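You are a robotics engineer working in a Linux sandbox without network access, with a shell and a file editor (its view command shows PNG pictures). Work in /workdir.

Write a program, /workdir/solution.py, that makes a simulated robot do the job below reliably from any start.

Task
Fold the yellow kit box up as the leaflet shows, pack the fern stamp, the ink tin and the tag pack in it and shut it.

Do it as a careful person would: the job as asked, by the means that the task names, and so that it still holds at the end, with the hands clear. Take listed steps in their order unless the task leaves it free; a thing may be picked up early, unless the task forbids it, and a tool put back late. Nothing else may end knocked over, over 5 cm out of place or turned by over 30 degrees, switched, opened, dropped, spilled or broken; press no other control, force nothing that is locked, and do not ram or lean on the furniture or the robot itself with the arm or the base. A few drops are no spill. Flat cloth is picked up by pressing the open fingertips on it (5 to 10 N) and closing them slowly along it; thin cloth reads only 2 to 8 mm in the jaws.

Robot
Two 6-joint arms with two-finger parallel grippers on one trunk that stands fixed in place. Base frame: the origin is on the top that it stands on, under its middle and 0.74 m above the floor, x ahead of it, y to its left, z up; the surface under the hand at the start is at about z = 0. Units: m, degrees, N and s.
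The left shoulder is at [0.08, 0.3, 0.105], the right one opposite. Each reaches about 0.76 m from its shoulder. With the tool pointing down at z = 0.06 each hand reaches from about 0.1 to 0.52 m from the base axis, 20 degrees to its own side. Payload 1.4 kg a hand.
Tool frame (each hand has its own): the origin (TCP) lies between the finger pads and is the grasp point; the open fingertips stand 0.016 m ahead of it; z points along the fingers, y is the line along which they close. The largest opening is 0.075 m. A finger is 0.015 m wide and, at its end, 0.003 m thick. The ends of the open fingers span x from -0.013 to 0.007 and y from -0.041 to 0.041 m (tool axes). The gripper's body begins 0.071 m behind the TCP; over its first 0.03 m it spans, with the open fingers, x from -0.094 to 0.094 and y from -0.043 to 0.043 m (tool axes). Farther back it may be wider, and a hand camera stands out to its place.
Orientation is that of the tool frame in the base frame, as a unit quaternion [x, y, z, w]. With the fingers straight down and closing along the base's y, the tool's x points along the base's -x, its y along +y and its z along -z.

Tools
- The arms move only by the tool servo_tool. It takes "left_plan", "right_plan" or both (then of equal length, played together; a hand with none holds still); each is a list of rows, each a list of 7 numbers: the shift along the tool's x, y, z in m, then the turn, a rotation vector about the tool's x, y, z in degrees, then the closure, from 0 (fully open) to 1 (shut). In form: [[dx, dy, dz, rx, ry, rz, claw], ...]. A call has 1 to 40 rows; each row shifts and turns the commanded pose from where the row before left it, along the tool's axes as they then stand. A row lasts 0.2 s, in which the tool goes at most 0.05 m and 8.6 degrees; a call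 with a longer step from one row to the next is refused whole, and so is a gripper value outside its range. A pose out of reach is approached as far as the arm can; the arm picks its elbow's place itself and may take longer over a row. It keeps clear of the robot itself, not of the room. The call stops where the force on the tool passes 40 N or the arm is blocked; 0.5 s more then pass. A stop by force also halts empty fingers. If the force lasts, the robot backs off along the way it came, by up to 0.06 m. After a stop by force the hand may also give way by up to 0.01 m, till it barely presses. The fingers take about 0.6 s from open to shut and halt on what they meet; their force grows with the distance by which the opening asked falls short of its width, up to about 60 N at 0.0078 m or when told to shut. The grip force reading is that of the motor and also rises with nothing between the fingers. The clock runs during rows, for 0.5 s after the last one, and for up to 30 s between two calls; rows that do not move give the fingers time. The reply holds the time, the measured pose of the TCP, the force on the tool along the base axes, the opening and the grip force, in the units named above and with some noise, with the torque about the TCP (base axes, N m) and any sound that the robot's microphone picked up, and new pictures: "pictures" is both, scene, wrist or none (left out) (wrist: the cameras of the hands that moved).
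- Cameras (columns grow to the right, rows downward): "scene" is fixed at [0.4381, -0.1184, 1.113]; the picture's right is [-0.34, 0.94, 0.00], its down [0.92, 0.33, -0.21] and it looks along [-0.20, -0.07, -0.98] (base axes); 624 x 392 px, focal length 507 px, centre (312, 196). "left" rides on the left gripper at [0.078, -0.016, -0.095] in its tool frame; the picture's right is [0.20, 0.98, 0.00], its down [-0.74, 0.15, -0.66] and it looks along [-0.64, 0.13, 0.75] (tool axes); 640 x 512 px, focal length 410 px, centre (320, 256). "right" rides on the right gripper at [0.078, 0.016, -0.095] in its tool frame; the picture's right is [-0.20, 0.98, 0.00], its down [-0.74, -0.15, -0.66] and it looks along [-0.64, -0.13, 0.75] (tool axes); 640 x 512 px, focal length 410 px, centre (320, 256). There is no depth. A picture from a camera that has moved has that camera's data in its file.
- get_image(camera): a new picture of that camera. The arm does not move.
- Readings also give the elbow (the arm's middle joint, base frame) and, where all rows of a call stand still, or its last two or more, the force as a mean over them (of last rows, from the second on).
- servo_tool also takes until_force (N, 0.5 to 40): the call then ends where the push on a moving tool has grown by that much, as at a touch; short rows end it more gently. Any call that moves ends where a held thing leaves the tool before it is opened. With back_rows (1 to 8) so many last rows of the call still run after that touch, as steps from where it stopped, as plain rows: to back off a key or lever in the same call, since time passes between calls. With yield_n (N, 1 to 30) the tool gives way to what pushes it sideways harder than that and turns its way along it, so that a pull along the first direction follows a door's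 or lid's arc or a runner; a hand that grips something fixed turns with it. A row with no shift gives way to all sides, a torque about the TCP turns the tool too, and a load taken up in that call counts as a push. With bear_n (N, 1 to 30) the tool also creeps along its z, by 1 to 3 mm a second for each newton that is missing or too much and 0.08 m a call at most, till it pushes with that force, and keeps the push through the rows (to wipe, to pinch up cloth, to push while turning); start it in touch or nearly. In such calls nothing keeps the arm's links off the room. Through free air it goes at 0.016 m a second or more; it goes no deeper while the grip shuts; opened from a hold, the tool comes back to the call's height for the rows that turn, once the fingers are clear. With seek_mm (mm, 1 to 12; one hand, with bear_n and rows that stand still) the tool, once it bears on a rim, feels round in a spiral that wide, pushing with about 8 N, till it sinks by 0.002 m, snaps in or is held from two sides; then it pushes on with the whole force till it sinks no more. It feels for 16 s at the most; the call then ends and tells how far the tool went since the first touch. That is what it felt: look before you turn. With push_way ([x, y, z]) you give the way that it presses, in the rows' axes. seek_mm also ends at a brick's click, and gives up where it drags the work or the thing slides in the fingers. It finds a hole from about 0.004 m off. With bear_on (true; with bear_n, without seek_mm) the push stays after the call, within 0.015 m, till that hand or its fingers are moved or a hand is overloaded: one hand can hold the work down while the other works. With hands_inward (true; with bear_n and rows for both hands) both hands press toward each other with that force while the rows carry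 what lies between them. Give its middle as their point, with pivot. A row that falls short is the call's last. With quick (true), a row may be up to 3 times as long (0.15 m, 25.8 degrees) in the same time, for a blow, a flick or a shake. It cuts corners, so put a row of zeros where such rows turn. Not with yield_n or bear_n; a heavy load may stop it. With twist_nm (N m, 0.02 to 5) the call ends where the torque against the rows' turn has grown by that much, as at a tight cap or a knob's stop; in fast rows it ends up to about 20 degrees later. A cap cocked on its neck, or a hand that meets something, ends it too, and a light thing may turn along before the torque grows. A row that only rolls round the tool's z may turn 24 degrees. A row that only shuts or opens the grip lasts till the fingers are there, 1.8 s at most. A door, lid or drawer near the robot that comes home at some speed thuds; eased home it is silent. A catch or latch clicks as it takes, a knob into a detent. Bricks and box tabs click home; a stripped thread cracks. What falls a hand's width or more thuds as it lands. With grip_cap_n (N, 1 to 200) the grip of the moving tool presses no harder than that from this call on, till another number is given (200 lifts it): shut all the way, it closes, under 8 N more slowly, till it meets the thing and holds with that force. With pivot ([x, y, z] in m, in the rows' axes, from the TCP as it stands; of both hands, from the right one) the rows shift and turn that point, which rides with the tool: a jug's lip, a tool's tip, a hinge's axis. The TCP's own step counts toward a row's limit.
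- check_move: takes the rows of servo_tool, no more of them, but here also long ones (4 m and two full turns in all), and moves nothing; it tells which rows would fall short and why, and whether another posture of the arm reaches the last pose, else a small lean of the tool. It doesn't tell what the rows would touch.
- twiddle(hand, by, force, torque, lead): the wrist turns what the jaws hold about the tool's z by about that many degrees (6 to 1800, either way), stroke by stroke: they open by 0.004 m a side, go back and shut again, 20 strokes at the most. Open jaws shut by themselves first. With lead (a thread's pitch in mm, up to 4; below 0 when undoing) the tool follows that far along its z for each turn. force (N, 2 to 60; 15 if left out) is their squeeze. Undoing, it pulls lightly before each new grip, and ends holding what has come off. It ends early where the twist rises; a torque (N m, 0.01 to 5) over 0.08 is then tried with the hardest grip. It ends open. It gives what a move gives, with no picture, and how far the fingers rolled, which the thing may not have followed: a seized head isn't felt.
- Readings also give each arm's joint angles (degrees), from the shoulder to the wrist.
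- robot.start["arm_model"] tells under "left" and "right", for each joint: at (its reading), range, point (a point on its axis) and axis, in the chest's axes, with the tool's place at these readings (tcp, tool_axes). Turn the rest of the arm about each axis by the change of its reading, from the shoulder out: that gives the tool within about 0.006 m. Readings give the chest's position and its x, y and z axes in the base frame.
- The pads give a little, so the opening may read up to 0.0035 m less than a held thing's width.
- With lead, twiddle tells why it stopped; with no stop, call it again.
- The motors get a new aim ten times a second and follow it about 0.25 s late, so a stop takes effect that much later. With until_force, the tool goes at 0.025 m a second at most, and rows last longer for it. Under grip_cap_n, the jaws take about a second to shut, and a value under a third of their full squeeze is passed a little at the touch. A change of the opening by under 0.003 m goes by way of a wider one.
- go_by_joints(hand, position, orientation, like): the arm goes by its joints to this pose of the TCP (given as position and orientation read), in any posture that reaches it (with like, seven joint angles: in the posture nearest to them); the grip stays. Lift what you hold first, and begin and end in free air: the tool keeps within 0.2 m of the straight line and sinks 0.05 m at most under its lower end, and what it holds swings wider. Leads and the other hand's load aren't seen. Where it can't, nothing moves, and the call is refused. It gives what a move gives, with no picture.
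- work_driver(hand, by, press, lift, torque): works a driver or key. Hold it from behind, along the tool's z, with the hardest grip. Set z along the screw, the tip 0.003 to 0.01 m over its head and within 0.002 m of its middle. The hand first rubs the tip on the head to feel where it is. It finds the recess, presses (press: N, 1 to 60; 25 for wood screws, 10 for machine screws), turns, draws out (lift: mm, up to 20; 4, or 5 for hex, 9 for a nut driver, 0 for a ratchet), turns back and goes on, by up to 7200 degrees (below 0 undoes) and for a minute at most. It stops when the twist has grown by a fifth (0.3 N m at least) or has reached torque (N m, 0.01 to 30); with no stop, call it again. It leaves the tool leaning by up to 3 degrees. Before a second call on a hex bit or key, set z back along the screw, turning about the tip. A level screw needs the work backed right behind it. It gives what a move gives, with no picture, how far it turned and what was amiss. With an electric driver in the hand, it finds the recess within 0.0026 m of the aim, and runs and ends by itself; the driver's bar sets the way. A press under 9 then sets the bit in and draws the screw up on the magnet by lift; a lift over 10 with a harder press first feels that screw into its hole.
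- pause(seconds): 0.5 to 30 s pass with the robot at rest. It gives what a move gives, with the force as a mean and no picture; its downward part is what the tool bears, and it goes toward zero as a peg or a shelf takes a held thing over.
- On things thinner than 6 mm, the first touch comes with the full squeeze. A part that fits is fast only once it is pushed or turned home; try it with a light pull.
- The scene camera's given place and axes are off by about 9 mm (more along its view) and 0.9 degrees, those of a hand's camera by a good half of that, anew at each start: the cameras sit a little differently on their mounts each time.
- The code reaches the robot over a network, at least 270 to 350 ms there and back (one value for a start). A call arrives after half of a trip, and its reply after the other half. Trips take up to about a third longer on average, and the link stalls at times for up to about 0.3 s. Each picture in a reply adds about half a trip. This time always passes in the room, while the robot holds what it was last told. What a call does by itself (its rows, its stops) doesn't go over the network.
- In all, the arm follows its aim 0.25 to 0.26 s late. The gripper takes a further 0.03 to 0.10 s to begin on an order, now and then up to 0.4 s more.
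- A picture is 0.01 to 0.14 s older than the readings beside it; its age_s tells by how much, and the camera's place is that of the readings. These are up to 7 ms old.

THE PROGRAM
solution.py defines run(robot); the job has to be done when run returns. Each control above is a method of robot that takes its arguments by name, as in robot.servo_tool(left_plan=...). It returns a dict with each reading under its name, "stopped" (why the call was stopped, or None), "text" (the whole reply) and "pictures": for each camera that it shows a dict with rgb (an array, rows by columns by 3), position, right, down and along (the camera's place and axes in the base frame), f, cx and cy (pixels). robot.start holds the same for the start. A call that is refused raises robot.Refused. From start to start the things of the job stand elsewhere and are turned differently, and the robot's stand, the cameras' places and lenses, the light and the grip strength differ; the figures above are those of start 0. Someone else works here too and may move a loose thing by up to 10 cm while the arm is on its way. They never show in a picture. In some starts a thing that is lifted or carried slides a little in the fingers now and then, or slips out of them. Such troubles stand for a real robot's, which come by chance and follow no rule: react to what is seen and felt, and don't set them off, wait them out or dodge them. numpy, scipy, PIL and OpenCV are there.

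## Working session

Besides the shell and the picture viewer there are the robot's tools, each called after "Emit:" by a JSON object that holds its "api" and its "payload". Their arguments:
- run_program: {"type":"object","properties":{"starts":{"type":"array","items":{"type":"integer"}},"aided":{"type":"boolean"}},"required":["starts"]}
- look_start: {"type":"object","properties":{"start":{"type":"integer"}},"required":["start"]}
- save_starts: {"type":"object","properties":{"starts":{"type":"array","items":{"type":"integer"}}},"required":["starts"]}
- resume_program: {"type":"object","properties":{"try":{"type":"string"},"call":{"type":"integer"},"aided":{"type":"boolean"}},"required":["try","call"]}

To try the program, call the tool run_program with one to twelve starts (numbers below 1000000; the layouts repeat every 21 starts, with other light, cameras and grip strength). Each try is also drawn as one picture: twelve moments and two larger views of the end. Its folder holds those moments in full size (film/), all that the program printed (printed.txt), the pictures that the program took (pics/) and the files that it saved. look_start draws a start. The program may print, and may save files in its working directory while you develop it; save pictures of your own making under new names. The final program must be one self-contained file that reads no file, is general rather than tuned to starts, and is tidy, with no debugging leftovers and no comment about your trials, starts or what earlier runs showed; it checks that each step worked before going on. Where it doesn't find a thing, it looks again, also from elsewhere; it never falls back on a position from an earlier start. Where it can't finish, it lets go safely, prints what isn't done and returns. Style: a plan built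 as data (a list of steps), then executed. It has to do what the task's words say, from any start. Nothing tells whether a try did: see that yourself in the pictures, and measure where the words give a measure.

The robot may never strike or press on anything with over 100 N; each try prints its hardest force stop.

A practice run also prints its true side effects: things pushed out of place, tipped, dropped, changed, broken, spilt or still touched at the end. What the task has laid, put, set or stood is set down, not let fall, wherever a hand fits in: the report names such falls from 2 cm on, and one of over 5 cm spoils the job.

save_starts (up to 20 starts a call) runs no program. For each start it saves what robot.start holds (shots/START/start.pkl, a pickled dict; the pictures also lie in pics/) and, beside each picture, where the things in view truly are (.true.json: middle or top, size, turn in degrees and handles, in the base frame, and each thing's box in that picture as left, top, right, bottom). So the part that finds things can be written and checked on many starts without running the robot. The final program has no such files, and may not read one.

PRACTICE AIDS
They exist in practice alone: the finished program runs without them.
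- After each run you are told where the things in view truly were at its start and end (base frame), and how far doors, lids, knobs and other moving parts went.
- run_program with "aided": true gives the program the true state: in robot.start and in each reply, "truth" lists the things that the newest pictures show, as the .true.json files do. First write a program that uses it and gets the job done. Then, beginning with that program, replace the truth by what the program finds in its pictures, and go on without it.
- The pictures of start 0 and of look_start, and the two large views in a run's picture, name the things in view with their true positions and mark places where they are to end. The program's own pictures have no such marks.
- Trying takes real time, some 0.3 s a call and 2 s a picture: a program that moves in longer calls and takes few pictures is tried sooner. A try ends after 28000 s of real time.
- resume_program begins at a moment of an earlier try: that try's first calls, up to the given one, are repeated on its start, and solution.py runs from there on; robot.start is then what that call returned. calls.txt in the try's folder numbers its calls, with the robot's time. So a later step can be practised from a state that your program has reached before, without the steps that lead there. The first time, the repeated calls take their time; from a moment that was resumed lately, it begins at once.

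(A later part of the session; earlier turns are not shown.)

```bash
cd /workdir; wc -l src/*.py; cat src/d_job.py
```

```text
  338 src/a_head.py
  134 src/b_model.py
  413 src/c_vision.py
  352 src/d_job.py
  277 src/e_fold.py
  122 src/f_lid.py
  204 src/g_goods.py
   79 src/z_plan.py
 1919 total

# ---------------------------------------------------------------- the job

def lean(toward, angle):
    """The way the fingers point when the hand's top leans so far toward a level direction."""
    return -cos(angle) * Z - sin(angle) * unit(toward)


def parked(hand):
    """An aim at which a hand is out of the other one's way."""
    return Aim(vec(330, 290 * SIDE[hand], 170), frame(lean(-X, 15), -X))


def sweep(name, angles):
    return [{name: angle} for angle in angles]


class Job:
    """The robot, and what it knows about the box."""

    WATCH = {"left": ((-60, 200, 150), -40), "right": ((-100, -140, 150), 25)}   # place and heading

    def __init__(self, robot):
        self.robot = robot
        self.arms = Arms(robot)
        self.tracker = Tracker(robot.start)
        self.obstacles = None
        self.snag = None            # the places of cloth that is joined to the blank
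        self.packed = set()
        self.room_to_left = 0       # the table is free up to this y

    @property
    def folds(self):
        return self.tracker.folds

    @property
    def axes(self):
        return rot_z(self.tracker.pose[2])

    def point(self, local):
        return vec(*self.tracker.pose[:2], 0) + self.axes @ local

    def aim(self, point, pointing, camera_side, opening=0, finger=ZERO, force=ZERO, squeeze=False):
        """An aim told in the box frame; finger picks the fingertip that lies that way."""
        axes = frame(pointing, camera_side)
        return Aim(self.point(point), self.axes @ axes, opening, np.sign(axes[:, 1] @ finger),
                   self.axes @ force, squeeze)

    def shoot(self, name):
        return Shot(name, self.robot.get_image(camera=name)["pictures"][name], self.arms.reply)

    def learn(self, shots, doubts=(), reach=50):
        seen = self.tracker.update(shots, doubts, reach) > .5
        self.arms.offsets = {hand: self.tracker.state[where] for hand, where in Tracker.OFFSETS.items()}
        return seen

    def glance(self, hand, moved=()):
        """Take the box's place, and the folds that have moved, anew from a hand that is about to work on it."""
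        before = self.tracker.pose.copy()
        self.tracker.expect_pose(5)
        self.tracker.expect_folds({name: self.folds[name] + 4 for name in moved}, 8)
        if not self.learn([self.shoot(hand)], [sweep(name, range(0, 50, 4)) for name in moved]) \
                or np.linalg.norm(self.tracker.pose - before) > 20:
            raise Failure("the box is not where it was")

    def watch(self, hand, centre=None):
        """The aim from which a hand overlooks the work."""
        if centre is None:
            centre = vec(max(self.tracker.pose[0], 270), self.tracker.pose[1], 0)
        place, heading = self.WATCH[hand]
        back = -rot_z(heading)[:, 0]
        return Aim(np.clip(centre, (240, -160, 0), (350, -20, 0)) + place, frame(lean(back, 12), back))

    def stand_back(self, hands=HANDS):
        self.arms.swing({hand: self.watch(hand) for hand in hands})

    def inspect(self, expected=None, doubts=()):
        """Step back and measure the box with all three cameras; search for it if need be."""
        self.stand_back()
        self.arms.wait(.5)
        shots = [self.shoot(name) for name in ("scene", *HANDS)]
        before = self.tracker.pose
        shapes = [expected, {name: self.folds[name] for name in expected}] if expected else [{}]
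        for scope in ((), (130, 21), (250, 60), (1000, 180)):
            for folds in shapes:
                self.tracker.expect_folds(folds)
                self.tracker.expect_pose(12)
                if scope:
                    self.tracker.search(shots[0], before, *scope)
                if self.learn(shots, doubts):
                    return
        self.tracker.expect_pose(12, before)
        raise Failure("the box cannot be made out")

    def let_go(self):
        """Take the pressure off, open the hands and lift them clear."""
        arms = self.arms
        for hand in sorted(HANDS, key=lambda hand: np.linalg.norm(arms.aim[hand].force)):
            arms.rest(hand)
            with suppress(Failure):
                arms.swing({hand: arms.aim[hand]})
                if arms.opening(hand) > arms.jaws[hand] + 1:
                    arms.move({hand: [arms.aim[hand].but(opening=min(OPEN, arms.opening(hand) + 14))] * 3})
        for hand in 2 * sorted(HANDS, key=lambda hand: -arms.aim[hand].point[2]):
            aim = arms.aim[hand]
            out = aim.but(-aim.axes[:, 2] * np.clip(110 - aim.point[2], 0, 85))
            rise = max(0, 150 - out.point[2])
            with suppress(Failure):     # the other hand may be in the way until it is lifted
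                arms.move({hand: [out, out.but(rise * (Z + .5 * SIDE[hand] * Y))]})
                arms.command[hand] = read_pose(arms.reply, hand)
            arms.rest(hand)


# ---------------------------------------------------------------- finding and placing the blank

WORK = vec(320, -62, -90)           # the box is folded with its lid away from the robot
LID_WORK = vec(200, -62, -90)       # here the lid too lies on the table
PACKING = vec(275, -50, -90)        # and here a hand fits between the box and the robot
TABLE_X = 425                       # the table reaches at least this far
BLANK_MIDDLE = 55 * Y
MOST_PULL = 30                      # on cloth that has caught on the blank
STRAIGHT = 3                        # a route begins with so many poses in a straight line


def obstacle_map(shot, camera, blank):
    """What stands on the table besides the blank."""
    x, y = np.meshgrid(GRID_X, GRID_Y, indexing="ij")
    free_view = from_above(shot.hidden | blank, camera, outside=1) == 0
    colour = np.log(from_above(shot.rgb, camera) + 5)
    colour -= np.median(colour[free_view & (np.abs(x - 240) < 170) & (np.abs(y + 80) < 220)], 0)
    things = ((np.ptp(colour, axis=2) > .3) | (colour.mean(2) < -.36)) & (x < TABLE_X)
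    things |= (from_above(shot.yellow, camera) > .5) & (x < TABLE_X + 40)
    things = cv2.morphologyEx((things & free_view).astype("u1"), cv2.MORPH_OPEN, np.ones((4, 4)))
    return cv2.morphologyEx(things, cv2.MORPH_CLOSE, np.ones((15, 15))) > 0


def yellow_patch(shot, camera, points):
    """The yellow pixels that hang together with most of these points."""
    labels = cv2.connectedComponents(grown(shot.yellow > .5, 1))[1]
    column, row = np.clip(camera.project(points), 0, np.array(labels.shape[::-1]) - 1).astype(int).T
    return labels == 1 + np.bincount(labels[row, column], minlength=2)[1:].argmax()


def places_of(chart):
    rows, columns = np.nonzero(chart)
    return np.c_[GRID_X[rows], GRID_Y[columns], 0 * rows]


def survey(job, shot):
    """Note what stands round the blank, and what cloth is joined to its flap."""
    camera = job.tracker.camera(shot)
    outlines = [outline @ job.axes.T + job.point(ZERO) for outline in panel_corners(job.folds)]
    blank = grown(camera.cover(shot.light.shape, outlines), 2)
    job.obstacles = obstacle_map(shot, camera, blank)
    blocked = job.obstacles[(GRID_X > 150) & (GRID_X < TABLE_X)].sum(0) > 3
    job.room_to_left = GRID_Y[blocked & (GRID_Y > 30)].min(initial=400)
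    joined = yellow_patch(shot, camera, np.array([outline.mean(0) for outline in outlines])) > grown(blank, 2)
    cloth = places_of(from_above(joined, camera, 15) > .5)
    job.snag = cloth if len(cloth) > 80 else None


def stand_aside(job, farther=0):
    """Take both arms out of the scene camera's view of the work."""
    aims = {}
    for hand, place in (("left", vec(330, 330 + 20 * farther, 200)), ("right", vec(170 - 40 * farther, -620, 200))):
        back = (arm_base(hand) - place) * (1, 1, 0)
        aims[hand] = Aim(place, frame(lean(back, 25), back), OPEN)
    job.arms.swing(aims)


def find_blank(job, attempt):
    """Find the blank from above, then learn the errors of the arms and cameras on it."""
    arms, tracker = job.arms, job.tracker
    arms.move({hand: arms.aim[hand].but(50 * Z) for hand in HANDS})
    stand_aside(job, attempt)
    scene = job.shoot("scene")
    if tracker.search(scene) < .7 or not job.learn([scene], reach=24):
        raise Failure("the flat box is not to be seen")
    for hand in HANDS:
        shots = []
        nearest = next(y for y in range(60 * SIDE[hand] - 40, 900, 10)
                       if np.linalg.norm((job.point(y * Y) - arm_base(hand))[:2]) > 255)
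        for target, height, swivel in ((0, 130, 0), (70, 90, -30), (30, 70, 35)):
            centre = job.point((nearest + target) * Y)
            back = unit((arm_base(hand) - centre) * (1, 1, 0))
            camera_side = rot_z(swivel * SIDE[hand]) @ back
            view = Aim(centre + 20 * camera_side + height * Z, frame(lean(back, 16), camera_side), OPEN)
            if not shots:
                arms.swing({hand: view.but(50 * Z)})
            arms.move({hand: [view] * 3})
            shots.append(job.shoot(hand))
        tracker.fit_mount(hand, shots)
        if not job.learn(shots, reach=110):
            raise Failure(f"the {hand} hand's camera does not make out the box")
        arms.move({hand: view.but(80 * Z)})
        arms.swing({hand: job.watch(hand).but(70 * Y * (hand == "left"))})
    survey(job, scene)


def route(job, goal):
    """Poses that draw the blank straight out from what may lie on its lid, then take it to a goal by a free way."""
    def hazard(part, margin):
        distance = cv2.distanceTransform((~(job.obstacles & part)).astype("u1"), cv2.DIST_L2, 5) * CELL
        return np.maximum(1 - distance / margin, 0) ** 2

    start = job.tracker.pose
    angle = wrap(goal[2] - start[2])
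    yaws = start[2] + angle * np.r_[np.zeros(STRAIGHT + 1), np.linspace(0, 1, int(abs(angle) / 7) + 2), 1, 1]
    left, right = hazard(GRID_Y > 60, 60), hazard(GRID_Y <= 60, 24)
    xs, ys = GRID_X[::2], GRID_Y[::2]
    cost = (xs[:, None] - start[0]) ** 2. + (ys - start[1]) ** 2.
    sideways = (xs[:, None] - start[0]) * cos(start[2]) + (ys - start[1]) * sin(start[2])
    costs = []
    for number, yaw in enumerate(yaws):
        for axis in (0, 1):
            cost = np.min([np.roll(cost, k, axis) + .25 * k * k for k in range(-8, 9)], 0)
        flat = number <= STRAIGHT
        outline = stencil([corners @ rot_z(yaw).T for corners in panel_corners(job.folds)], 330)
        beyond = xs + (rot_z(yaw) @ BLANK_MIDDLE)[0] - (TABLE_X - 45)
        cost = cost + overlap((12 if flat else 4) * left + 8 * right, outline)[::2, ::2] \
            + 40 * np.maximum(beyond, 0)[:, None] + flat * sideways ** 2
        costs.append(cost)
    poses = [vec(*goal[:2], yaws[-1])]
    for yaw, cost in zip(yaws[::-1], costs[::-1]):
        away = ((xs[:, None] - poses[0][0]) ** 2 + (ys - poses[0][1]) ** 2) / (2 * CELL) ** 2
        row, column = np.unravel_index((cost + .25 * away).argmin(), cost.shape)
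        poses.insert(0, vec(xs[row], ys[column], yaw))
    poses = np.array([start] + poses[1:])
    poses[1:-1] = (poses[:-2] + 2 * poses[1:-1] + poses[2:]) / 4
    return poses


def take_wall(job, grip, back=0):
    """Take the box by its right side wall; gives the way by which the hand is to leave."""
    arms, hand = job.arms, "right"
    middle = SIDE_X + 30 * cos(job.folds["right side"])

    def astride(height, opening, x=middle):
        return job.aim((x, 0, height), lean(-Y, back), -Y, opening)

    arms.swing({hand: astride(110, 44)})
    job.glance(hand)
    arms.move({hand: astride(62, 44)}, grip_cap_n=grip)
    arms.settle([hand], 3)
    arms.move({hand: [astride(14, 44), astride(14, 20)] + [astride(14, 0, SIDE_X)] * 3}, step=14)
    if not 0 < arms.opening(hand) < 7:
        raise Failure("the side wall is not in the hand")
    return lambda: {hand: [astride(14, 0, SIDE_X), astride(14, 20, SIDE_X + 3), astride(14, 44), astride(110, 44)]}


def carrying(job, pose, lift=0, pitch=0, back=0):
    """The aim at which the hand on the side wall has the box at a pose, lifted and with its lid pitched up."""
    job.tracker.expect_pose(10, pose)
    tilt = rot_x(pitch) @ rot_y((95 - job.folds["right side"]) * min(1, lift / 42))
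    return job.aim(tilt @ (SIDE_X, 0, 17) + lift * Z, tilt @ lean(-Y, back), tilt @ -Y)


def slide(job, poses):
    """Take the box through the poses; in a turn its lid is raised."""
    away = take_wall(job, 30)
    raised = (np.arange(len(poses)) > STRAIGHT) * np.clip(np.abs(poses[:, 2] - poses[-1, 2]) / 25 - .3, 0, 1)
    job.arms.move({"right": [carrying(job, pose, 42 * share, 9 * share) for pose, share in zip(poses, raised)]}, step=8)
    job.arms.move(away(), step=14)


def pose_with(local, place, yaw):
    """The pose at which a point of the box lies at a place."""
    return vec(*(place - rot_z(yaw) @ local)[:2], yaw)


def draw_out(job):
    """Draw the flap back from the cloth as far as there is room."""
    edge, yaw = (FLAP_Y + FLAP_DEPTH) * Y, job.tracker.pose[2]
    room = cv2.distanceTransform((~(job.obstacles & (GRID_Y < 0))).astype("u1"), cv2.DIST_L2, 5) * CELL
    corners = np.vstack(panel_corners(job.folds))
    merits = {}
    for swivel in range(-15, 31, 3):
        for back in range(20, 61, 10):
            pose = pose_with(edge + back * Y, job.point(edge), yaw + swivel)
            clearance = sample(room, cell_of(corners @ rot_z(pose[2]).T + pose)[None]).min()
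            merits[tuple(pose)] = back + 3 * min(clearance, 18) - abs(pose[0] - 290) / 4
    slide(job, np.linspace(job.tracker.pose, max(merits, key=merits.get), STRAIGHT + 1))


def tug(job):
    """Hold the cloth where it has caught on a corner of the flap, and pull the box off it; tells if they came apart."""
    arms, start, lift, back = job.arms, job.tracker.pose, 65, 25
    cloth = (job.snag - job.point(ZERO)) @ job.axes
    corner = vec(65, FLAP_Y + FLAP_DEPTH, 0)
    if (np.linalg.norm(cloth - corner, axis=1) < 24).sum() < 12:
        corner[0] = cloth[np.linalg.norm(cloth - corner * (-1, 1, 1), axis=1).argmin(), 0]
    pinch = job.aim(corner + (0, 22, 3), -Z, Y + .4 * X, OPEN)
    heap = pinch.but(np.median(job.snag, 0) - pinch.point + 75 * Z, opening=0)
    anchor = heap.but(45 * Y)
    line = unit((anchor.point - (420, -300, 0)) * (1, 1, 0))
    yaw = atan2(-line[0], line[1]) - 15 + corner[0] / 13

    def apart(distance, tension=0):
        pose = pose_with(corner, anchor.point - distance * line, yaw)
        return carrying(job, pose, lift, 0, back).but(force=-tension * line)

    arms.swing({"left": pinch.but(150 * Z)})
    away = take_wall(job, 200, back)
    arms.move({"left": [pinch.but(10 * Z), pinch.but(force=-6 * Z), pinch.but(force=-6 * Z, opening=0)]})
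    arms.move({"left": [pinch.but(lift * Z, opening=0), anchor], "right": [carrying(job, start, lift, 0, back), apart(110)]})
    tension = 0
    with suppress(Failure):     # whatever comes of the pull, both things have to be laid down
        for distance in range(135, 340, 33):
            tension = max(0, arms.force("right") @ line)
            if tension > MOST_PULL:
                break
            arms.move({"right": apart(distance, tension)})
    if arms.force("right") @ line > 3:
        arms.move({"right": apart(110)})
    arms.move({"left": [heap.but(-20 * Z), *[heap.but(-20 * Z, opening=OPEN)] * 2, heap.but(110 * Z, opening=OPEN)]})
    shot = job.shoot("scene")
    camera = job.tracker.camera(shot)
    lid = np.array([job.point((x, y, lift)) for x in (-50, 0, 50) for y in (150, 200, 250)])
    parted = not (yellow_patch(shot, camera, lid) & yellow_patch(shot, camera, job.snag)).any()
    arms.move({"right": [carrying(job, start, lift, 3, back), carrying(job, start, 0, 0, back)]}, step=14)
    arms.move(away(), step=14)
    return parted


def free_flap(job, attempt):
    job.arms.swing({"left": parked("left")})
    parted = tug(job) if attempt else draw_out(job)
    job.inspect({name: job.folds[name] for name in ("right side", "back wall", "lid")})
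    stand_aside(job)
    shot = job.shoot("scene")
    job.tracker.mark_arms(shot)
    survey(job, shot)
    if parted:
        job.snag = None


def fitted(job, goal, room):
    """A pose moved to the right as far as it takes to have that much room on its left."""
    return vec(goal[0], np.clip(job.room_to_left - room, goal[1] - 55, goal[1]), goal[2])


def lies_at(job, goal, room):
    error = wrap(job.tracker.pose - fitted(job, goal, room), vec(9000, 9000, 360))
    return (np.abs(error) < (14, 12, 4)).all()


def place_box(job, attempt, goal, room):
    start, goal = job.tracker.pose, fitted(job, goal, room)
    job.arms.swing({"left": parked("left")})
    slide(job, route(job, goal) if abs(goal[2] - start[2]) > 10 else np.linspace(start, goal, STRAIGHT + 1))
    job.inspect({"right side": job.folds["right side"]})
```

```bash
cd /workdir; cat src/z_plan.py; cat dev/devrun.py; cat /tmp/r.py; cat dev/ed.py
```

```text
# ---------------------------------------------------------------- the plan

class Step(NamedTuple):
    name: str
    action: object          # action(job, attempt, *arguments)
    done: object            # done(job)
    arguments: tuple = ()
    tries: int = 3


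def folded(angle, *names):
    return lambda job: all(job.folds[name] >= angle for name in names)


def lid_slopes(angle):
    return lambda job: lid_folds(job).sum() >= angle


def placing(name, goal, room):
    return Step(name, place_box, lambda job: lies_at(job, goal, room), (goal, room))


def folding_ear(name):
    return Step(f"fold the {name} in", fold_ear, folded(76, name), (name,))


def packing(name):
    return Step(f"pack the {name}", pack, lambda job: name in job.packed, (name,), 5)


PLAN = [
    Step("find the flat box", find_blank, lambda job: job.obstacles is not None),
    Step("fold the right side up", fold_side, folded(84, "right side"), ("right", hold_from_afar), 4),
    Step("free the flap from the cloth", free_flap, lambda job: job.snag is None, (), 5),
    placing("turn the box to face the robot", WORK, 235),
    Step("fold the left side up", fold_side, folded(84, "left side"), ("left", hold_from_side), 4),
    folding_ear("left front ear"),
    folding_ear("left back ear"),
    placing("make room for the right hand", WORK, 0),
    folding_ear("right front ear"),
    folding_ear("right back ear"),
    Step("crease the top of the front wall", crease_wall_top, folded(45, "inner wall")),
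    Step("fold the front wall up", raise_front_wall, folded(42, "front wall")),
    Step("roll the front wall over", roll_over, folded(82, "front wall")),
    placing("draw the lid onto the table", LID_WORK, 225),
    Step("crease the flap", fold_flap, folded(82, "flap")),
    Step("crease the left wing", fold_wing, folded(48, "left wing"), ("left",)),
    Step("crease the right wing", fold_wing, folded(48, "right wing"), ("right",)),
    placing("make room before the box", PACKING, 160),
    Step("fold the back wall up", raise_back_wall, folded(37, "back wall")),
    packing("fern stamp"),
    packing("ink tin"),
    packing("tag pack"),
    Step("tuck the wings in", tuck_wings, lambda job: lid_slopes(112)(job) and folded(77, "left wing", "right wing")(job)),
    Step("shut the lid", shut_lid, lid_slopes(176)),
]


def carry_out(job, step):
    for attempt in range(step.tries):
        if step.done(job):
            return True
        try:
            step.action(job, attempt, *step.arguments)
        except (Failure, job.robot.Refused) as failure:
            print(f"{step.name}: {failure}")
            job.let_go()
            with suppress(Failure):
                job.inspect()
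    return step.done(job)


def run(robot):
    job = Job(robot)
    for number, step in enumerate(PLAN):
        if not carry_out(job, step):
            print("Not done:", "; ".join(step.name for step in PLAN[number:]))
            return

import traceback,zlib
def _short(n):return {'flap':'LF','left wing':'LLW','right wing':'RLW'}.get(n) or ''.join(w[0] for w in n.split()).upper()
def _snap(job):
    cp=lambda o,*skip:{k:v for k,v in o.__dict__.items() if k not in skip}
    a=cp(job.arms,'robot','reply','heard');a['aim']={h:tuple(v) for h,v in a['aim'].items()};t=cp(job.tracker)
    for k in('mounts','given_mounts'):t[k]={h:tuple(v) for h,v in t[k].items()}
    return zlib.compress(pickle.dumps((cp(job,'robot','arms','tracker'),a,t,job.robot.T)))
def _restore(blob,robot):
    j,a,t,T=pickle.loads(zlib.decompress(blob));job=Job.__new__(Job);job.__dict__.update({'packed':set(),**j});job.robot=robot
    job.arms=Arms.__new__(Arms);job.arms.__dict__.update(a,robot=robot,heard='',aim={h:Aim(*v) for h,v in a['aim'].items()})
    job.tracker=Tracker.__new__(Tracker);job.tracker.__dict__.update(t,**{k:{h:Camera(*v) for h,v in t[k].items()} for k in('mounts','given_mounts')})
    if robot:robot.T={**T,**robot.T};robot.shown={k:np.atleast_1d(v) for k,v in robot.T.items()};job.arms.reply=robot.start if 'left_position' in robot.start else robot.pause(seconds=.5)
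    return job
_final_run=run;_learn=Job.learn;_update=Tracker.update;_carry=carry_out
def run(robot,resume=None,main=None,out='out.txt',quiet=False):
    resume=resume or globals().get('RESUME');main=main or globals().get('MAIN');so=sys.stdout
    if out:sys.stdout=open(out,'w')
    tap=Tap(robot,resume[0] if resume else 0);tap.quiet=quiet;job=_restore(resume[1],tap) if resume else Job(tap);tap.keep=lambda:_snap(job);fits=[]
    def update(s,shots,doubts=(),reach=50):
        f0=s.folds;sd=dict(zip(FOLDS,np.diag(s.cov)[s.ANGLES]**.5));fits.append(dict(n=tap.n,k=len(shots),keep=_snap(job),doubts=doubts,reach=reach))
        sh=_update(s,shots,doubts,reach);T=dict(tap.T);o=''
        if 'IW' in T and 'WT' in T:T['IW']=T['IW']+T['WT']
        e=wrap(s.pose-T['box'][[0,1,3]]) if 'box' in T else s.pose
        for n,v in s.folds.items():
            t=T.get(_short(n))
            if sd[n]>3 or (t is not None and abs(t-v)>4):o+=f" {_short(n)}~{v:.0f}"+(f"({t:.0f})" if t is not None and abs(t-v)>2 else '')
        if o or sh<.7 or ('box' in T and np.abs(e).max()>3) or ('box' not in T and len(shots)>2):print(f"   @{tap.n} see{len(shots)} {sh:.2f} {e[0]:.1f},{e[1]:.1f},{e[2]:.1f}{o}")
        return sh
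    Tracker.update=update
    def learn(s,*a,**k):r=_learn(s,*a,**k);tap.fresh=_snap(job);return r
    Job.learn=learn
    def carry(job,step):
        if tap.log:tap.log[-1]['keep']=_snap(job)
        if 'HOOK' in globals():HOOK(job,step)
        print(f'== @{tap.n} {step.name}');return _carry(job,step._replace(tries=min(step.tries,globals().get('TRIES',3))))
    globals()['carry_out']=carry
    try:(main or steps())(job)
    except Exception:print(traceback.format_exc()[-700:])
    finally:
        if tap.log:tap.log[-1]['keep']=_snap(job)
        print(f'== @{tap.n} end t={job.arms.reply["t"]}')
        if out:pickle.dump(tap.log,open('log.pkl','wb'));pickle.dump(fits,open('fits.pkl','wb'));sys.stdout.close();sys.stdout=so
    return job
def steps(first='',last=None):
    def main(job):
        a=[first in s.name for s in PLAN].index(True)
        for s in PLAN[a:]:
            if not carry_out(job,s):print('NOT DONE',s.name);return False
            if last and last in s.name:break
        return True
    return main
def P(job,label,hand,*keys):
    T=job.robot.T;b=T['box'];B=rot_z(b[3]);O=vec(b[0],b[1],0);A=job.arms;f=lambda v,d=1:','.join(f'{a:.{d}f}' for a in v)
    print(f"#{job.robot.n} t{A.reply['t']:.0f} {label} act {f((A.actual(hand)-O)@B)} lag {f((A.aim[hand].point-A.actual(hand))@B,0)} z {f((forward(hand,A.true_joints(hand))[1][:,2]@B*57.3)[:2],0)} F {f(A.force(hand)@B,0)} w{A.opening(hand):.1f} g{A.reply[hand+'_grip_force']:.0f} box {f(b[[0,1,3]],0)}",*[f'{k}={T.get(k,0):.1f}' for k in keys])
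def stepwise(job,*K,hands=('right',),skip=('hold_down','settle','rub_up','lift_edge')):
    A=job.arms
    def move(s,paths,step=25,**o):
        h=list(paths)[0]
        if len(paths)>1 or h not in hands or inspect.stack(0)[1].function in skip:return _move(s,paths,step,**o)
        p=paths[h];p=[p] if isinstance(p,Aim) else p;q=job.robot.quiet;job.robot.quiet=True;i=0
        while i<len(p):
            n=1
            while i+n<len(p) and p[i+n] is p[i]:n+=1
            try:_move(s,{h:p[i:i+n]},step,**o)
            finally:P(job,'',h,*K);print(*[l+'\n' for l in s.reply['text'].split('\n') if any(w in l.lower() for w in('sound','click','heard'))],end='')
            i+=n
        job.robot.quiet=q
    Arms.move=move
_move=Arms.move
def stepwise2(job,*K,pics=()):
    def move(s,paths,step=25,**o):
        if len(paths)<2 or inspect.stack(0)[1].function=='settle':return _move(s,paths,step,**o)
        job.robot.quiet=True;f=lambda v:','.join(f'{a:.0f}' for a in v)
        for i in range(len(paths['left'])):
            _move(s,{h:[p[i]] for h,p in paths.items()},step,**o)
            for c in pics:job.shoot(c)
            T=job.robot.T;b=T['box'];B=rot_z(b[3]);O=vec(b[0],b[1],0)+job.gauge;o_=''
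            for h in HANDS:
                a=(s.actual(h)-O)@B;l=(a-on_lid(T['BW'],T['L'],0,0))@rot_x(T['BW']+T['L']);o_+=f" |{f(a)} r,d {f(l[1:])} lag {f((s.aim[h].point-s.actual(h))@B)}"
            print(f"#{job.robot.n}{o_} box {f(b[[0,1,3]])}",*[f'{k}={T.get(k,0):.0f}' for k in K])
        job.robot.quiet=False
    job.gauge=vec(*(job.tracker.pose[:2]-job.robot.T['box'][:2]),0);Arms.move=move
exec(open('/workdir/dev/dry.py').read())
for s in list(range(21))+[22,26,29,30,33]:
    st=pickle.load(open(f'/workdir/shots/{s}/start.pkl','rb'))
    class R:start=st
    job=Job(R);sh=Shot('scene',st['pictures']['scene'],st);job.tracker.search(sh);job.learn([sh],reach=24);survey(job,sh)
    if job.snag is None:continue
    p0=job.tracker.pose
    def go(j):
        j.obstacles=job.obstacles;j.snag=job.snag;j.arms.force=lambda h:ZERO;j.shoot=lambda n:sh;j.arms.swing({'left':parked('left')});draw_out(j);print(j.tracker.pose.round(),end=' ');j.snag=job.snag;tug(j)
    dry(p0.round(),{'right side':88},go,f'{s} n {len(job.snag)} heap {np.median(job.snag,0)}')
F={'right side':90,'left side':90,'left wing':55,'right wing':55,'flap':92}
for y in(-50,-105):
    dry((275,y,-90),F,lambda j:raise_back_wall(j,0));dry((275,y,-90),{**F,'back wall':42,'lid':3},lambda j:tuck_wings(j,0))
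# helpers for editing the sources
import re,glob
def _f(key):return glob.glob(f'/workdir/src/{key}_*.py')[0]
def rep(key,old,new):
    s=open(_f(key)).read();assert s.count(old)==1,(s.count(old),old);open(_f(key),'w').write(s.replace(old,new))
def fn(key,name,new):
    "replace a top-level def"
    s=open(_f(key)).read();m=re.search(rf'^def {name}\(.*?(?=^\S|\Z)',s[s.index(f'\ndef {name}(')+1:].replace(f'def {name}(',f'def {name}(',1),re.S|re.M);old=m.group(0)
    tail=old[len(old.rstrip('\n')):];open(_f(key),'w').write(s.replace(old,new.strip('\n')+tail if new.strip() else ''))
```

```bash
cd /workdir; cat src/f_lid.py src/g_goods.py; cat dev/dry.py
```

```text
def fold_flap(job, attempt):
    away = hold_down(job, "left", (-33, 162), rot_x(18) @ lean(-X, 35), -X, 0, 22)
    hinge = Hinge(job, "right", ("flap",), FLAP_Y * Y, Y, FLAP_DEPTH, X, 25, 10)
    hinge.lift_edge(15)     # in line with the holding hand, or the box would turn
    hinge._replace(crease=vec(45, FLAP_Y, 0), aside=30).fold(154 + 4 * attempt, 5.5)
    job.stand_back(["right"])
    job.arms.move(away)
    job.inspect({"flap": 96}, [sweep("flap", range(0, 120, 4))])


def fold_wing(job, attempt, side):
    name, out = side + " wing", SIGN[side] * X
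    hinge = Hinge(job, side, (name,), WING_X * out + 196 * Y, out, WING_DEPTH, -Y)
    job.arms.swing({side: hinge.at(0, 15, below=-75)})
    away = hold_from_side(job, OTHER[side], 190)
    hinge.fold(119 + 4 * attempt, 4)
    job.arms.move(away)
    job.stand_back([OTHER[side]])
    job.inspect({name: 60}, [sweep(name, range(0, 112, 4))])


def on_lid(wall, lid, reach, depth):
    """A point so far along the lid from its crease and so far inside it."""
    return BACK_Y * Y + CARD / 2 * Z + rot_x(wall) @ ((LID_Y - BACK_Y) * Y + rot_x(lid) @ (0, reach, depth))


def lid_folds(job):
    return vec(job.folds["back wall"], job.folds["lid"])


def inspect_lid(job, wall, lid, wings=None):
    shapes = [{"back wall": a, "lid": b} for a in range(0, 91, 6) for b in range(max(0, a - 54), min(a + 19, 100), 6)]
    job.inspect({"back wall": wall, "lid": lid, **{hand + " wing": wings for hand in HANDS if wings}}, [shapes])


def by_wing(job, side, folds, reach, depth, wing=None):
    """A place for a fingertip on the outside of a wing."""
    wing = wing or job.folds[side + " wing"]
    return on_lid(*folds, reach, depth * sin(wing)) + (WING_X + 4 + depth * cos(wing)) * SIGN[side] * X


def raise_back_wall(job, attempt):
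    """Take the lid up by its right wing, near the back wall, so that it is this wall's crease that gives."""
    arms, hand = job.arms, "right"

    def at(folds, gap=0, squeeze=0, push=0):
        return job.aim(by_wing(job, hand, folds, 65, 14) + gap * X, lean(X, np.interp(sum(folds), (20, 80), (50, 36))),
                       -Y, force=rot_x(sum(folds)) @ (-squeeze, 0, push))

    start = lid_folds(job)
    end = vec(90, max(start[1] + 6, 20 + 3 * attempt))
    squeeze = 2.5 + .6 * attempt
    away = hold_down(job, "left", (-16, -38), lean(-Y, 20), -Y, 64, 20)
    arms.swing({hand: at(start, 40).but(70 * Z)})
    job.glance(hand)
    arms.move({hand: at(start, 14)})
    arms.settle([hand], 2)
    arms.move({hand: [at(start, 4), at(start, 0, squeeze)] + [
        at(folds, 0, squeeze, 1.2) for folds in [*np.linspace(start, (90, start[1] + 4), 10), end]]}, step=7)
    arms.wait(4)
    arms.move({hand: [at(end * share, 0, 1) for share in (.9, .8, .7, .6)] + [at(.6 * end, 45)]}, step=12)
    arms.move(away)
    inspect_lid(job, 46, max(start[1], 8))


def tuck_wings(job, attempt):
    """Squeeze both wings in and draw the lid down by them; their spring against the side walls then holds it."""
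    arms = job.arms

    def by_wings(folds, wing=None, gap=0, squeeze=0, press=0):
        aims, reach = {}, np.interp(sum(folds), (60, 100), (102, 97))
        for hand in HANDS:
            out = SIGN[hand] * X
            point = by_wing(job, hand, folds, reach, 19, wing) + gap * out
            pointing = rot_x(np.interp(sum(folds), (60, 110), (12, 0))) @ lean(out, 16)
            aims[hand] = job.aim(point, pointing, -Y, force=-squeeze * out - press * Z)
        return aims

    def follow(*stages, step=25):
        arms.move({hand: [stage[hand] for stage in stages] for hand in HANDS}, step)

    arms.swing(by_wings(lid_folds(job), gap=55))
    for hand in HANDS:
        job.glance(hand)
    start = lid_folds(job)
    follow(by_wings(start, gap=22))
    arms.settle(HANDS, 2)
    follow(by_wings(start, gap=6), by_wings(start, 84, 0, 2.8), step=6)
    follow(*[by_wings(folds, 84, 0, 2.8, .5) for folds in np.linspace(start, (70, 30), 5)[1:]],
           *[by_wings(folds, 95, 0, 7.5) for folds in ((72, 31), (82, 34), (89, 42), (90, 52), (90, 58))], step=7)
    arms.wait(3)
    follow(by_wings((90, 57), 88), by_wings((90, 56), 88, 25), by_wings((80, 50), 88, 50), step=12)
    inspect_lid(job, 84, 58, 87)


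def shut_lid(job, attempt):
    """One finger presses the lid down while the other curls the flap in behind the front wall."""
    arms, hand = job.arms, "right"

    def on_top(wall, lid, opening, rise=0, press=0, thrust=0, reach=93):
        return job.aim(on_lid(wall, lid, reach, -CARD / 2) + rise * Z, rot_x(9) @ lean(X, 20), X, opening, Y,
                       vec(0, -thrust, -press))

    start, wide, narrow = lid_folds(job), 68, 46 - 3 * attempt
    arms.swing({hand: on_top(*start, wide, 75)})
    job.glance(hand)
    arms.move({hand: on_top(*start, wide, 12)})
    arms.settle([hand], 2)
    ready = max(70, sum(start) - 90)
    arms.move({hand: [on_top(*start, wide, 0, 1, .5), on_top(90, max(50, sum(start) - 88), wide, 0, 2.5, 1.2),
                      on_top(90, ready, wide, 0, 4, .7), *[on_top(90, ready + 1, narrow, 0, 4, .3)] * 3,
                      on_top(90, 80, narrow, 0, 5, .3)]}, step=6)
    blocked = arms.actual(hand)[2] > on_top(90, 76, narrow).point[2]
    arms.move({hand: [on_top(90, 80, narrow + 8), on_top(90, 80, narrow + 8, 45)]}, step=12)
    if not blocked:
        arms.move({hand: on_top(90, 80, 0, 25, reach=122)})
        arms.move({hand: [on_top(90, lid, 0, 0, press, 1, 122) for lid, press in ((80, 0), (86, 3), (90, 4.5))]}, step=7)
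        arms.wait(6)
        arms.move({hand: [on_top(90, 90, 0, rise, reach=122) for rise in (0, 70)]}, step=12)
    inspect_lid(job, 89, 75 if blocked else 90)


# ---------------------------------------------------------------- packing

GOODS_TOP = 23              # as they lie on their board
PEEK = vec(15, 0, -85)      # from a grasp to where the hand's camera sees the good well, in tool axes


class Good(NamedTuple):
    size: tuple         # the longer side first
    colour: str
    place: tuple        # in the box


GOODS = {"fern stamp": Good((44, 44), "wood", (-37, 2)),
         "ink tin": Good((62, 42), "magenta", (34, 29)),
         "tag pack": Good((70, 40), "teal", (33, -25))}


def colour_maps(shot, camera):
    """How much of each place on the table has each colour; the table's wood gives the white balance."""
    colour = np.log(shot.rgb + 8)
    warmth = colour[..., 0] - colour[..., 2]
    table = colour[(shot.hidden == 0) & (warmth > .05) & (warmth < .7) & (shot.light > np.median(shot.light))]
    colour -= np.median(table, 0) if len(table) else 5
    red, green, blue = cv2.split(colour)
    plain, card = np.ptp(colour, axis=2) < .4, shot.yellow > .9
    kinds = {"teal": (green - red > .24) & (blue - red > .3) & (blue - green < .6),
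             "magenta": (red - green > .1) & (blue - green > .3),
             "green": (green - red > .17) & (blue - green < .2),
             "wood": plain & (green > -.33) & ~card, "ground": plain & (green < -.33) | card, "any": True}
    return {name: from_above(cv2.GaussianBlur((kind & (shot.hidden == 0)).astype("f4"), (0, 0), 500 / camera.place[2]),
                             camera, GOODS_TOP) for name, kind in kinds.items()}


def likeness(good, maps):
    """A map of how much each place looks like the good."""
    def share(colour, inner, outer):
        steps = CELL * np.arange(-(outer // CELL), outer // CELL + 1)
        radius = np.hypot(steps, steps[:, None])
        ring = (radius >= inner) & (radius <= outer)
        return overlap(maps[colour], ring / ring.sum())

    if good.colour == "wood":       # the stamp shows against the board or the box, and from near by also by its fern
        score = np.maximum(share("wood", 0, 20) * share("ground", 33, 39) ** 2,
                           np.minimum(1, 7 * share("green", 0, 14)) * np.minimum(1, 2 * share("wood", 0, 7))
                           * (2 * share("wood", 17, 21) - 1 - 10 * share("green", 24, 30)))
    else:
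        score = share(good.colour, 0, 21) - 2 * share(good.colour, 48, 57) - 1 + share("wood", 48, 57) \
            + share("ground", 48, 57) - 2 * np.minimum(share("teal", 0, 30), share("magenta", 0, 30))
    return score * (share("any", 0, 33) > .97) * np.outer(GRID_X < TABLE_X + 90, GRID_Y < 50)


def spot(job, shot, good):
    """Where a picture shows a good: x, y and the heading of its longer side."""
    job.tracker.mark_arms(shot)
    camera = job.tracker.camera(shot)
    score = likeness(good, colour_maps(shot, camera))
    if score.max() < .55:
        return None
    row, column = np.argwhere((score > score.max() - .08) & grown(score == score.max(), 8)).mean(0).round().astype(int)
    picture = np.log(shot.rgb + 8)
    rim = np.array([[[rot_z(90 * k) @ (1, share, 0) * (*good.size, 0) / 2 + rot_z(90 * k) @ (across, 0, 0)
                      for share in np.linspace(-.85, .85, 12)] for across in (-2, 2)] for k in range(4)])
    centres = np.array([(GRID_X[row] + x, GRID_Y[column] + y, GOODS_TOP)
                        for x in range(-16, 17, 2) for y in range(-16, 17, 2)])
    best = (0, None)
    for heading in range(0, 180, 4):
        pixels = camera.project(centres[:, None] + rim.reshape(-1, 3) @ rot_z(heading).T)
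        strips = sample(picture, pixels).reshape(-1, 4, 2, 12, 3).mean(3)
        contrast = np.sqrt(np.linalg.norm(strips[:, :, 0] - strips[:, :, 1], axis=2)).sum(1)
        if contrast.max() > best[0]:
            best = contrast.max(), vec(*centres[contrast.argmax(), :2], heading)
    return best[1]


def find_good(job, good):
    """Look for a good from above, and failing that with the hand's camera from place to place."""
    found = spot(job, job.shoot("scene"), good)
    for x, y, heading in ((330, -200, -100), (330, -400, -110), (260, -540, -130), (260, -330, 125)):
        if found is None:
            job.arms.swing({"right": Aim(vec(x, y, 150), frame(-Z, rot_z(heading)[:, 0]), OPEN)})
            found = spot(job, job.shoot("right"), good)
    if found is None:
        raise Failure("it is not to be seen")
    return found


def grasp_of(good, found):
    """An aim across the good that keeps the hand's camera clear of its arm, and how far it leans from the camera."""
    headings = found[2] + np.arange(0, 360, 90 if good.size[0] == good.size[1] else 180)
    choices = [(slant, heading) for slant in (-8, 0, 8, 16, 24, 32) for heading in headings]
    for slant, heading in sorted(choices, key=lambda choice: 7 * choice[0] + abs(wrap(choice[1] + 100))):
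        side = rot_z(heading)[:, 0]
        aim = Aim(vec(*found[:2], 9), frame(lean(-side, slant), side), OPEN)
        camera = aim.tcp + aim.axes @ (98, 16, -105) - arm_base("right")
        margins = [inverse("right", aim.tcp + aim.axes @ shift, aim.axes)[1] for shift in (ZERO, PEEK)]
        if margins[0] > 6 and margins[1] > -2 and np.hypot(*camera[:2]) > 106:
            return aim, slant
    raise Failure("it lies where the hand cannot take it")


def swing_wide(arms, goal):
    """Swing the right hand round far enough out for its camera to pass its arm's foot."""
    for aim in (arms.aim["right"], goal):
        out = (aim.point - arm_base("right")) * (1, 1, 0)
        if np.linalg.norm(out) < 240:
            arms.swing({"right": aim.but(250 * unit(out) - out)})
    arms.swing({"right": goal})


def colour_at(job, shot, good, found):
    """How much of a good's place has its colour."""
    job.tracker.mark_arms(shot)
    maps = colour_maps(shot, job.tracker.camera(shot))
    spots = block(*np.outer(good.size, np.linspace(-.42, .42, 9)), [0]) @ rot_z(found[2]).T + (*found[:2], 0)
    own, seen = (sample(maps[colour], cell_of(spots)[None]).sum() for colour in (good.colour, "any"))
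    return own / (seen + 1)


def pick_up(job, good):
    """Close in on a good, looking again at each stage; gives the grasp and its slant."""
    arms, hand = job.arms, "right"
    found = None
    for _ in range(6):
        before = find_good(job, good) if found is None else found
        aim, slant = grasp_of(good, before)
        swing_wide(arms, aim.but(aim.axes @ PEEK))
        shot = job.shoot(hand)
        found = spot(job, shot, good)
        if found is None or np.linalg.norm((found - before)[:2]) > 15:
            continue
        aim, slant = grasp_of(good, found)
        aim = aim.but(opening=good.size[1] + 24)
        lift = Z * (58 if reach_in_box(job, good, found) < 110 else 34)
        arms.swing({hand: aim.but(lift)})
        arms.settle([hand], 2)
        if colour_at(job, job.shoot(hand), good, found) > .75 * colour_at(job, shot, good, found):
            arms.move({hand: [aim] + [aim.but(squeeze=True)] * 6}, step=14, grip_cap_n=30)
            arms.move({hand: aim.but(lift, squeeze=True)}, step=14)
            return aim, slant
    raise Failure("it does not lie still")


def set_down(arms, aim):
    """Lower what the right hand holds till it rests, let go of it and rise."""
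    held = aim.but(squeeze=True)
    arms.move({"right": [held.but(6 * Z), held.but(Z), held.but(-Z, force=-2 * Z)]}, step=12)
    arms.move({"right": [aim] * 4 + [aim.but(55 * Z)]}, step=16)


def reach_in_box(job, good, found):
    """How far a good reaches out of the box's floor; below 0 it lies within."""
    corners = block(*np.outer(good.size, (-.5, .5)), [0]) @ rot_z(found[2]).T + (*found[:2], 0)
    return (np.abs((corners - job.point(7 * Y)) @ job.axes)[:, :2] - (82, 68)).max()


def look_into_box(job, name):
    """Note whether a good lies in the box."""
    good = GOODS[name]
    job.arms.swing({"right": job.aim((good.place[0] + 38, 0, 125), -Z, X, OPEN)})
    shot = job.shoot("right")
    job.tracker.expect_pose(5)
    job.learn([shot])
    found = spot(job, shot, good)
    job.stand_back(["right"])
    if found is not None and reach_in_box(job, good, found) < 0:
        job.packed.add(name)


def pack(job, attempt, name):
    arms, hand, good = job.arms, "right", GOODS[name]

    def over(x, y, height):
        pointing = lean(-X, min(slant, 16 if good.place[0] > 0 else -6))
        return job.aim((x, y, height), pointing, X, good.size[1] + 9, squeeze=True)

    def check_hold():
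        if abs(arms.opening(hand) - good.size[1]) > 6:
            raise Failure("it is not in the hand")

    arms.swing({"left": parked("left")})
    if attempt:
        look_into_box(job, name)
    if name in job.packed:
        return
    grasp, slant = pick_up(job, good)
    lifted = arms.aim[hand]
    try:
        check_hold()
        swing_wide(arms, over(150, 15, 45))
        check_hold()
        job.glance("scene")
    except Failure:
        if arms.opening(hand) > 5:
            swing_wide(arms, lifted)
            set_down(arms, grasp)
        raise
    arms.move({hand: [over(145, 10, 64), over(*good.place, 64), over(*good.place, 52)]}, step=18)
    check_hold()
    arms.settle([hand], 2)
    set_down(arms, over(*good.place, 6).but(squeeze=False))
    arms.move({hand: over(*good.place, 100).but(squeeze=False)})
    look_into_box(job, name)
# kinematic dry run: dry(pose,folds,fn)
exec(open('/workdir/dev/cl.py').read())
def dry(pose,folds,action,label=''):
    job=Job(S);A=job.arms;T=job.tracker;T.expect_pose(1,vec(*pose));T.expect_folds(folds);W={};job.room_to_left=400
    job.glance=lambda *a,**k:None;A.settle=lambda *a,**k:None;A.wait=lambda s:None;A.actual=lambda h:A.aim[h].point;A.opening=lambda h:3
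    def insp(expected=None,doubts=(),**k):job.stand_back();T.expect_folds(expected or {})
    job.inspect=insp
    def play(rows,goals,options):
        tag=[f.function for f in inspect.stack(0)[1:] if f.function not in('move','swing')][0];A.aim.update(goals)
        def note(k,v,lim,txt=''):
            if v<min(lim,W.get((tag,k),(999,))[0]):W[tag,k]=(round(v),txt)
        for h,g in goals.items():note('lean'+h[0],-np.linalg.norm(rotvec_of(forward(h,g.but(force=ZERO).joints(h))[1].T@g.axes)),-2)
        n=max(map(len,rows.values()))
        for i in sorted({*range(n-1,-1,-max(2,n//6))}):
            for h in HANDS:
                if h in rows:A.joints[h]=rows[h][i][0];A.jaws[h]=rows[h][i][1]
                q=A.aim[h].but(force=ZERO).joints(h) if np.linalg.norm(A.aim[h].force)>4 else A.joints[h]
                S.d.qpos[S.qa[h]]=np.radians(q-SM.Q0);S.d.qpos[S.fa[h]]=A.jaws[h]/2000
                p,R=forward(h,q);c=p+R@(98,-16*SIDE[h],-105)
                if c[2]<220:note('cam'+h[0],np.linalg.norm((c-arm_base(h))[:2]),112)
            mujoco.mj_kinematics(S.m,S.d);d=dist(G['l'],G['r']);note('arms',d[0],42,d[1]+'-'+d[2]);d=dist(G['l']+G['r'],G['m']);note('mast',d[0],42,d[1])
    for h in HANDS:A.aim[h]=job.watch(h);A.joints[h]=A.aim[h].joints(h)
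    A._play=play
    try:action(job)
    except Failure as e:print('FAIL',e)
    print(label,pose,'; '.join(f'{a} {b} {v[0]} {v[1]}' for (a,b),v in W.items()))
```

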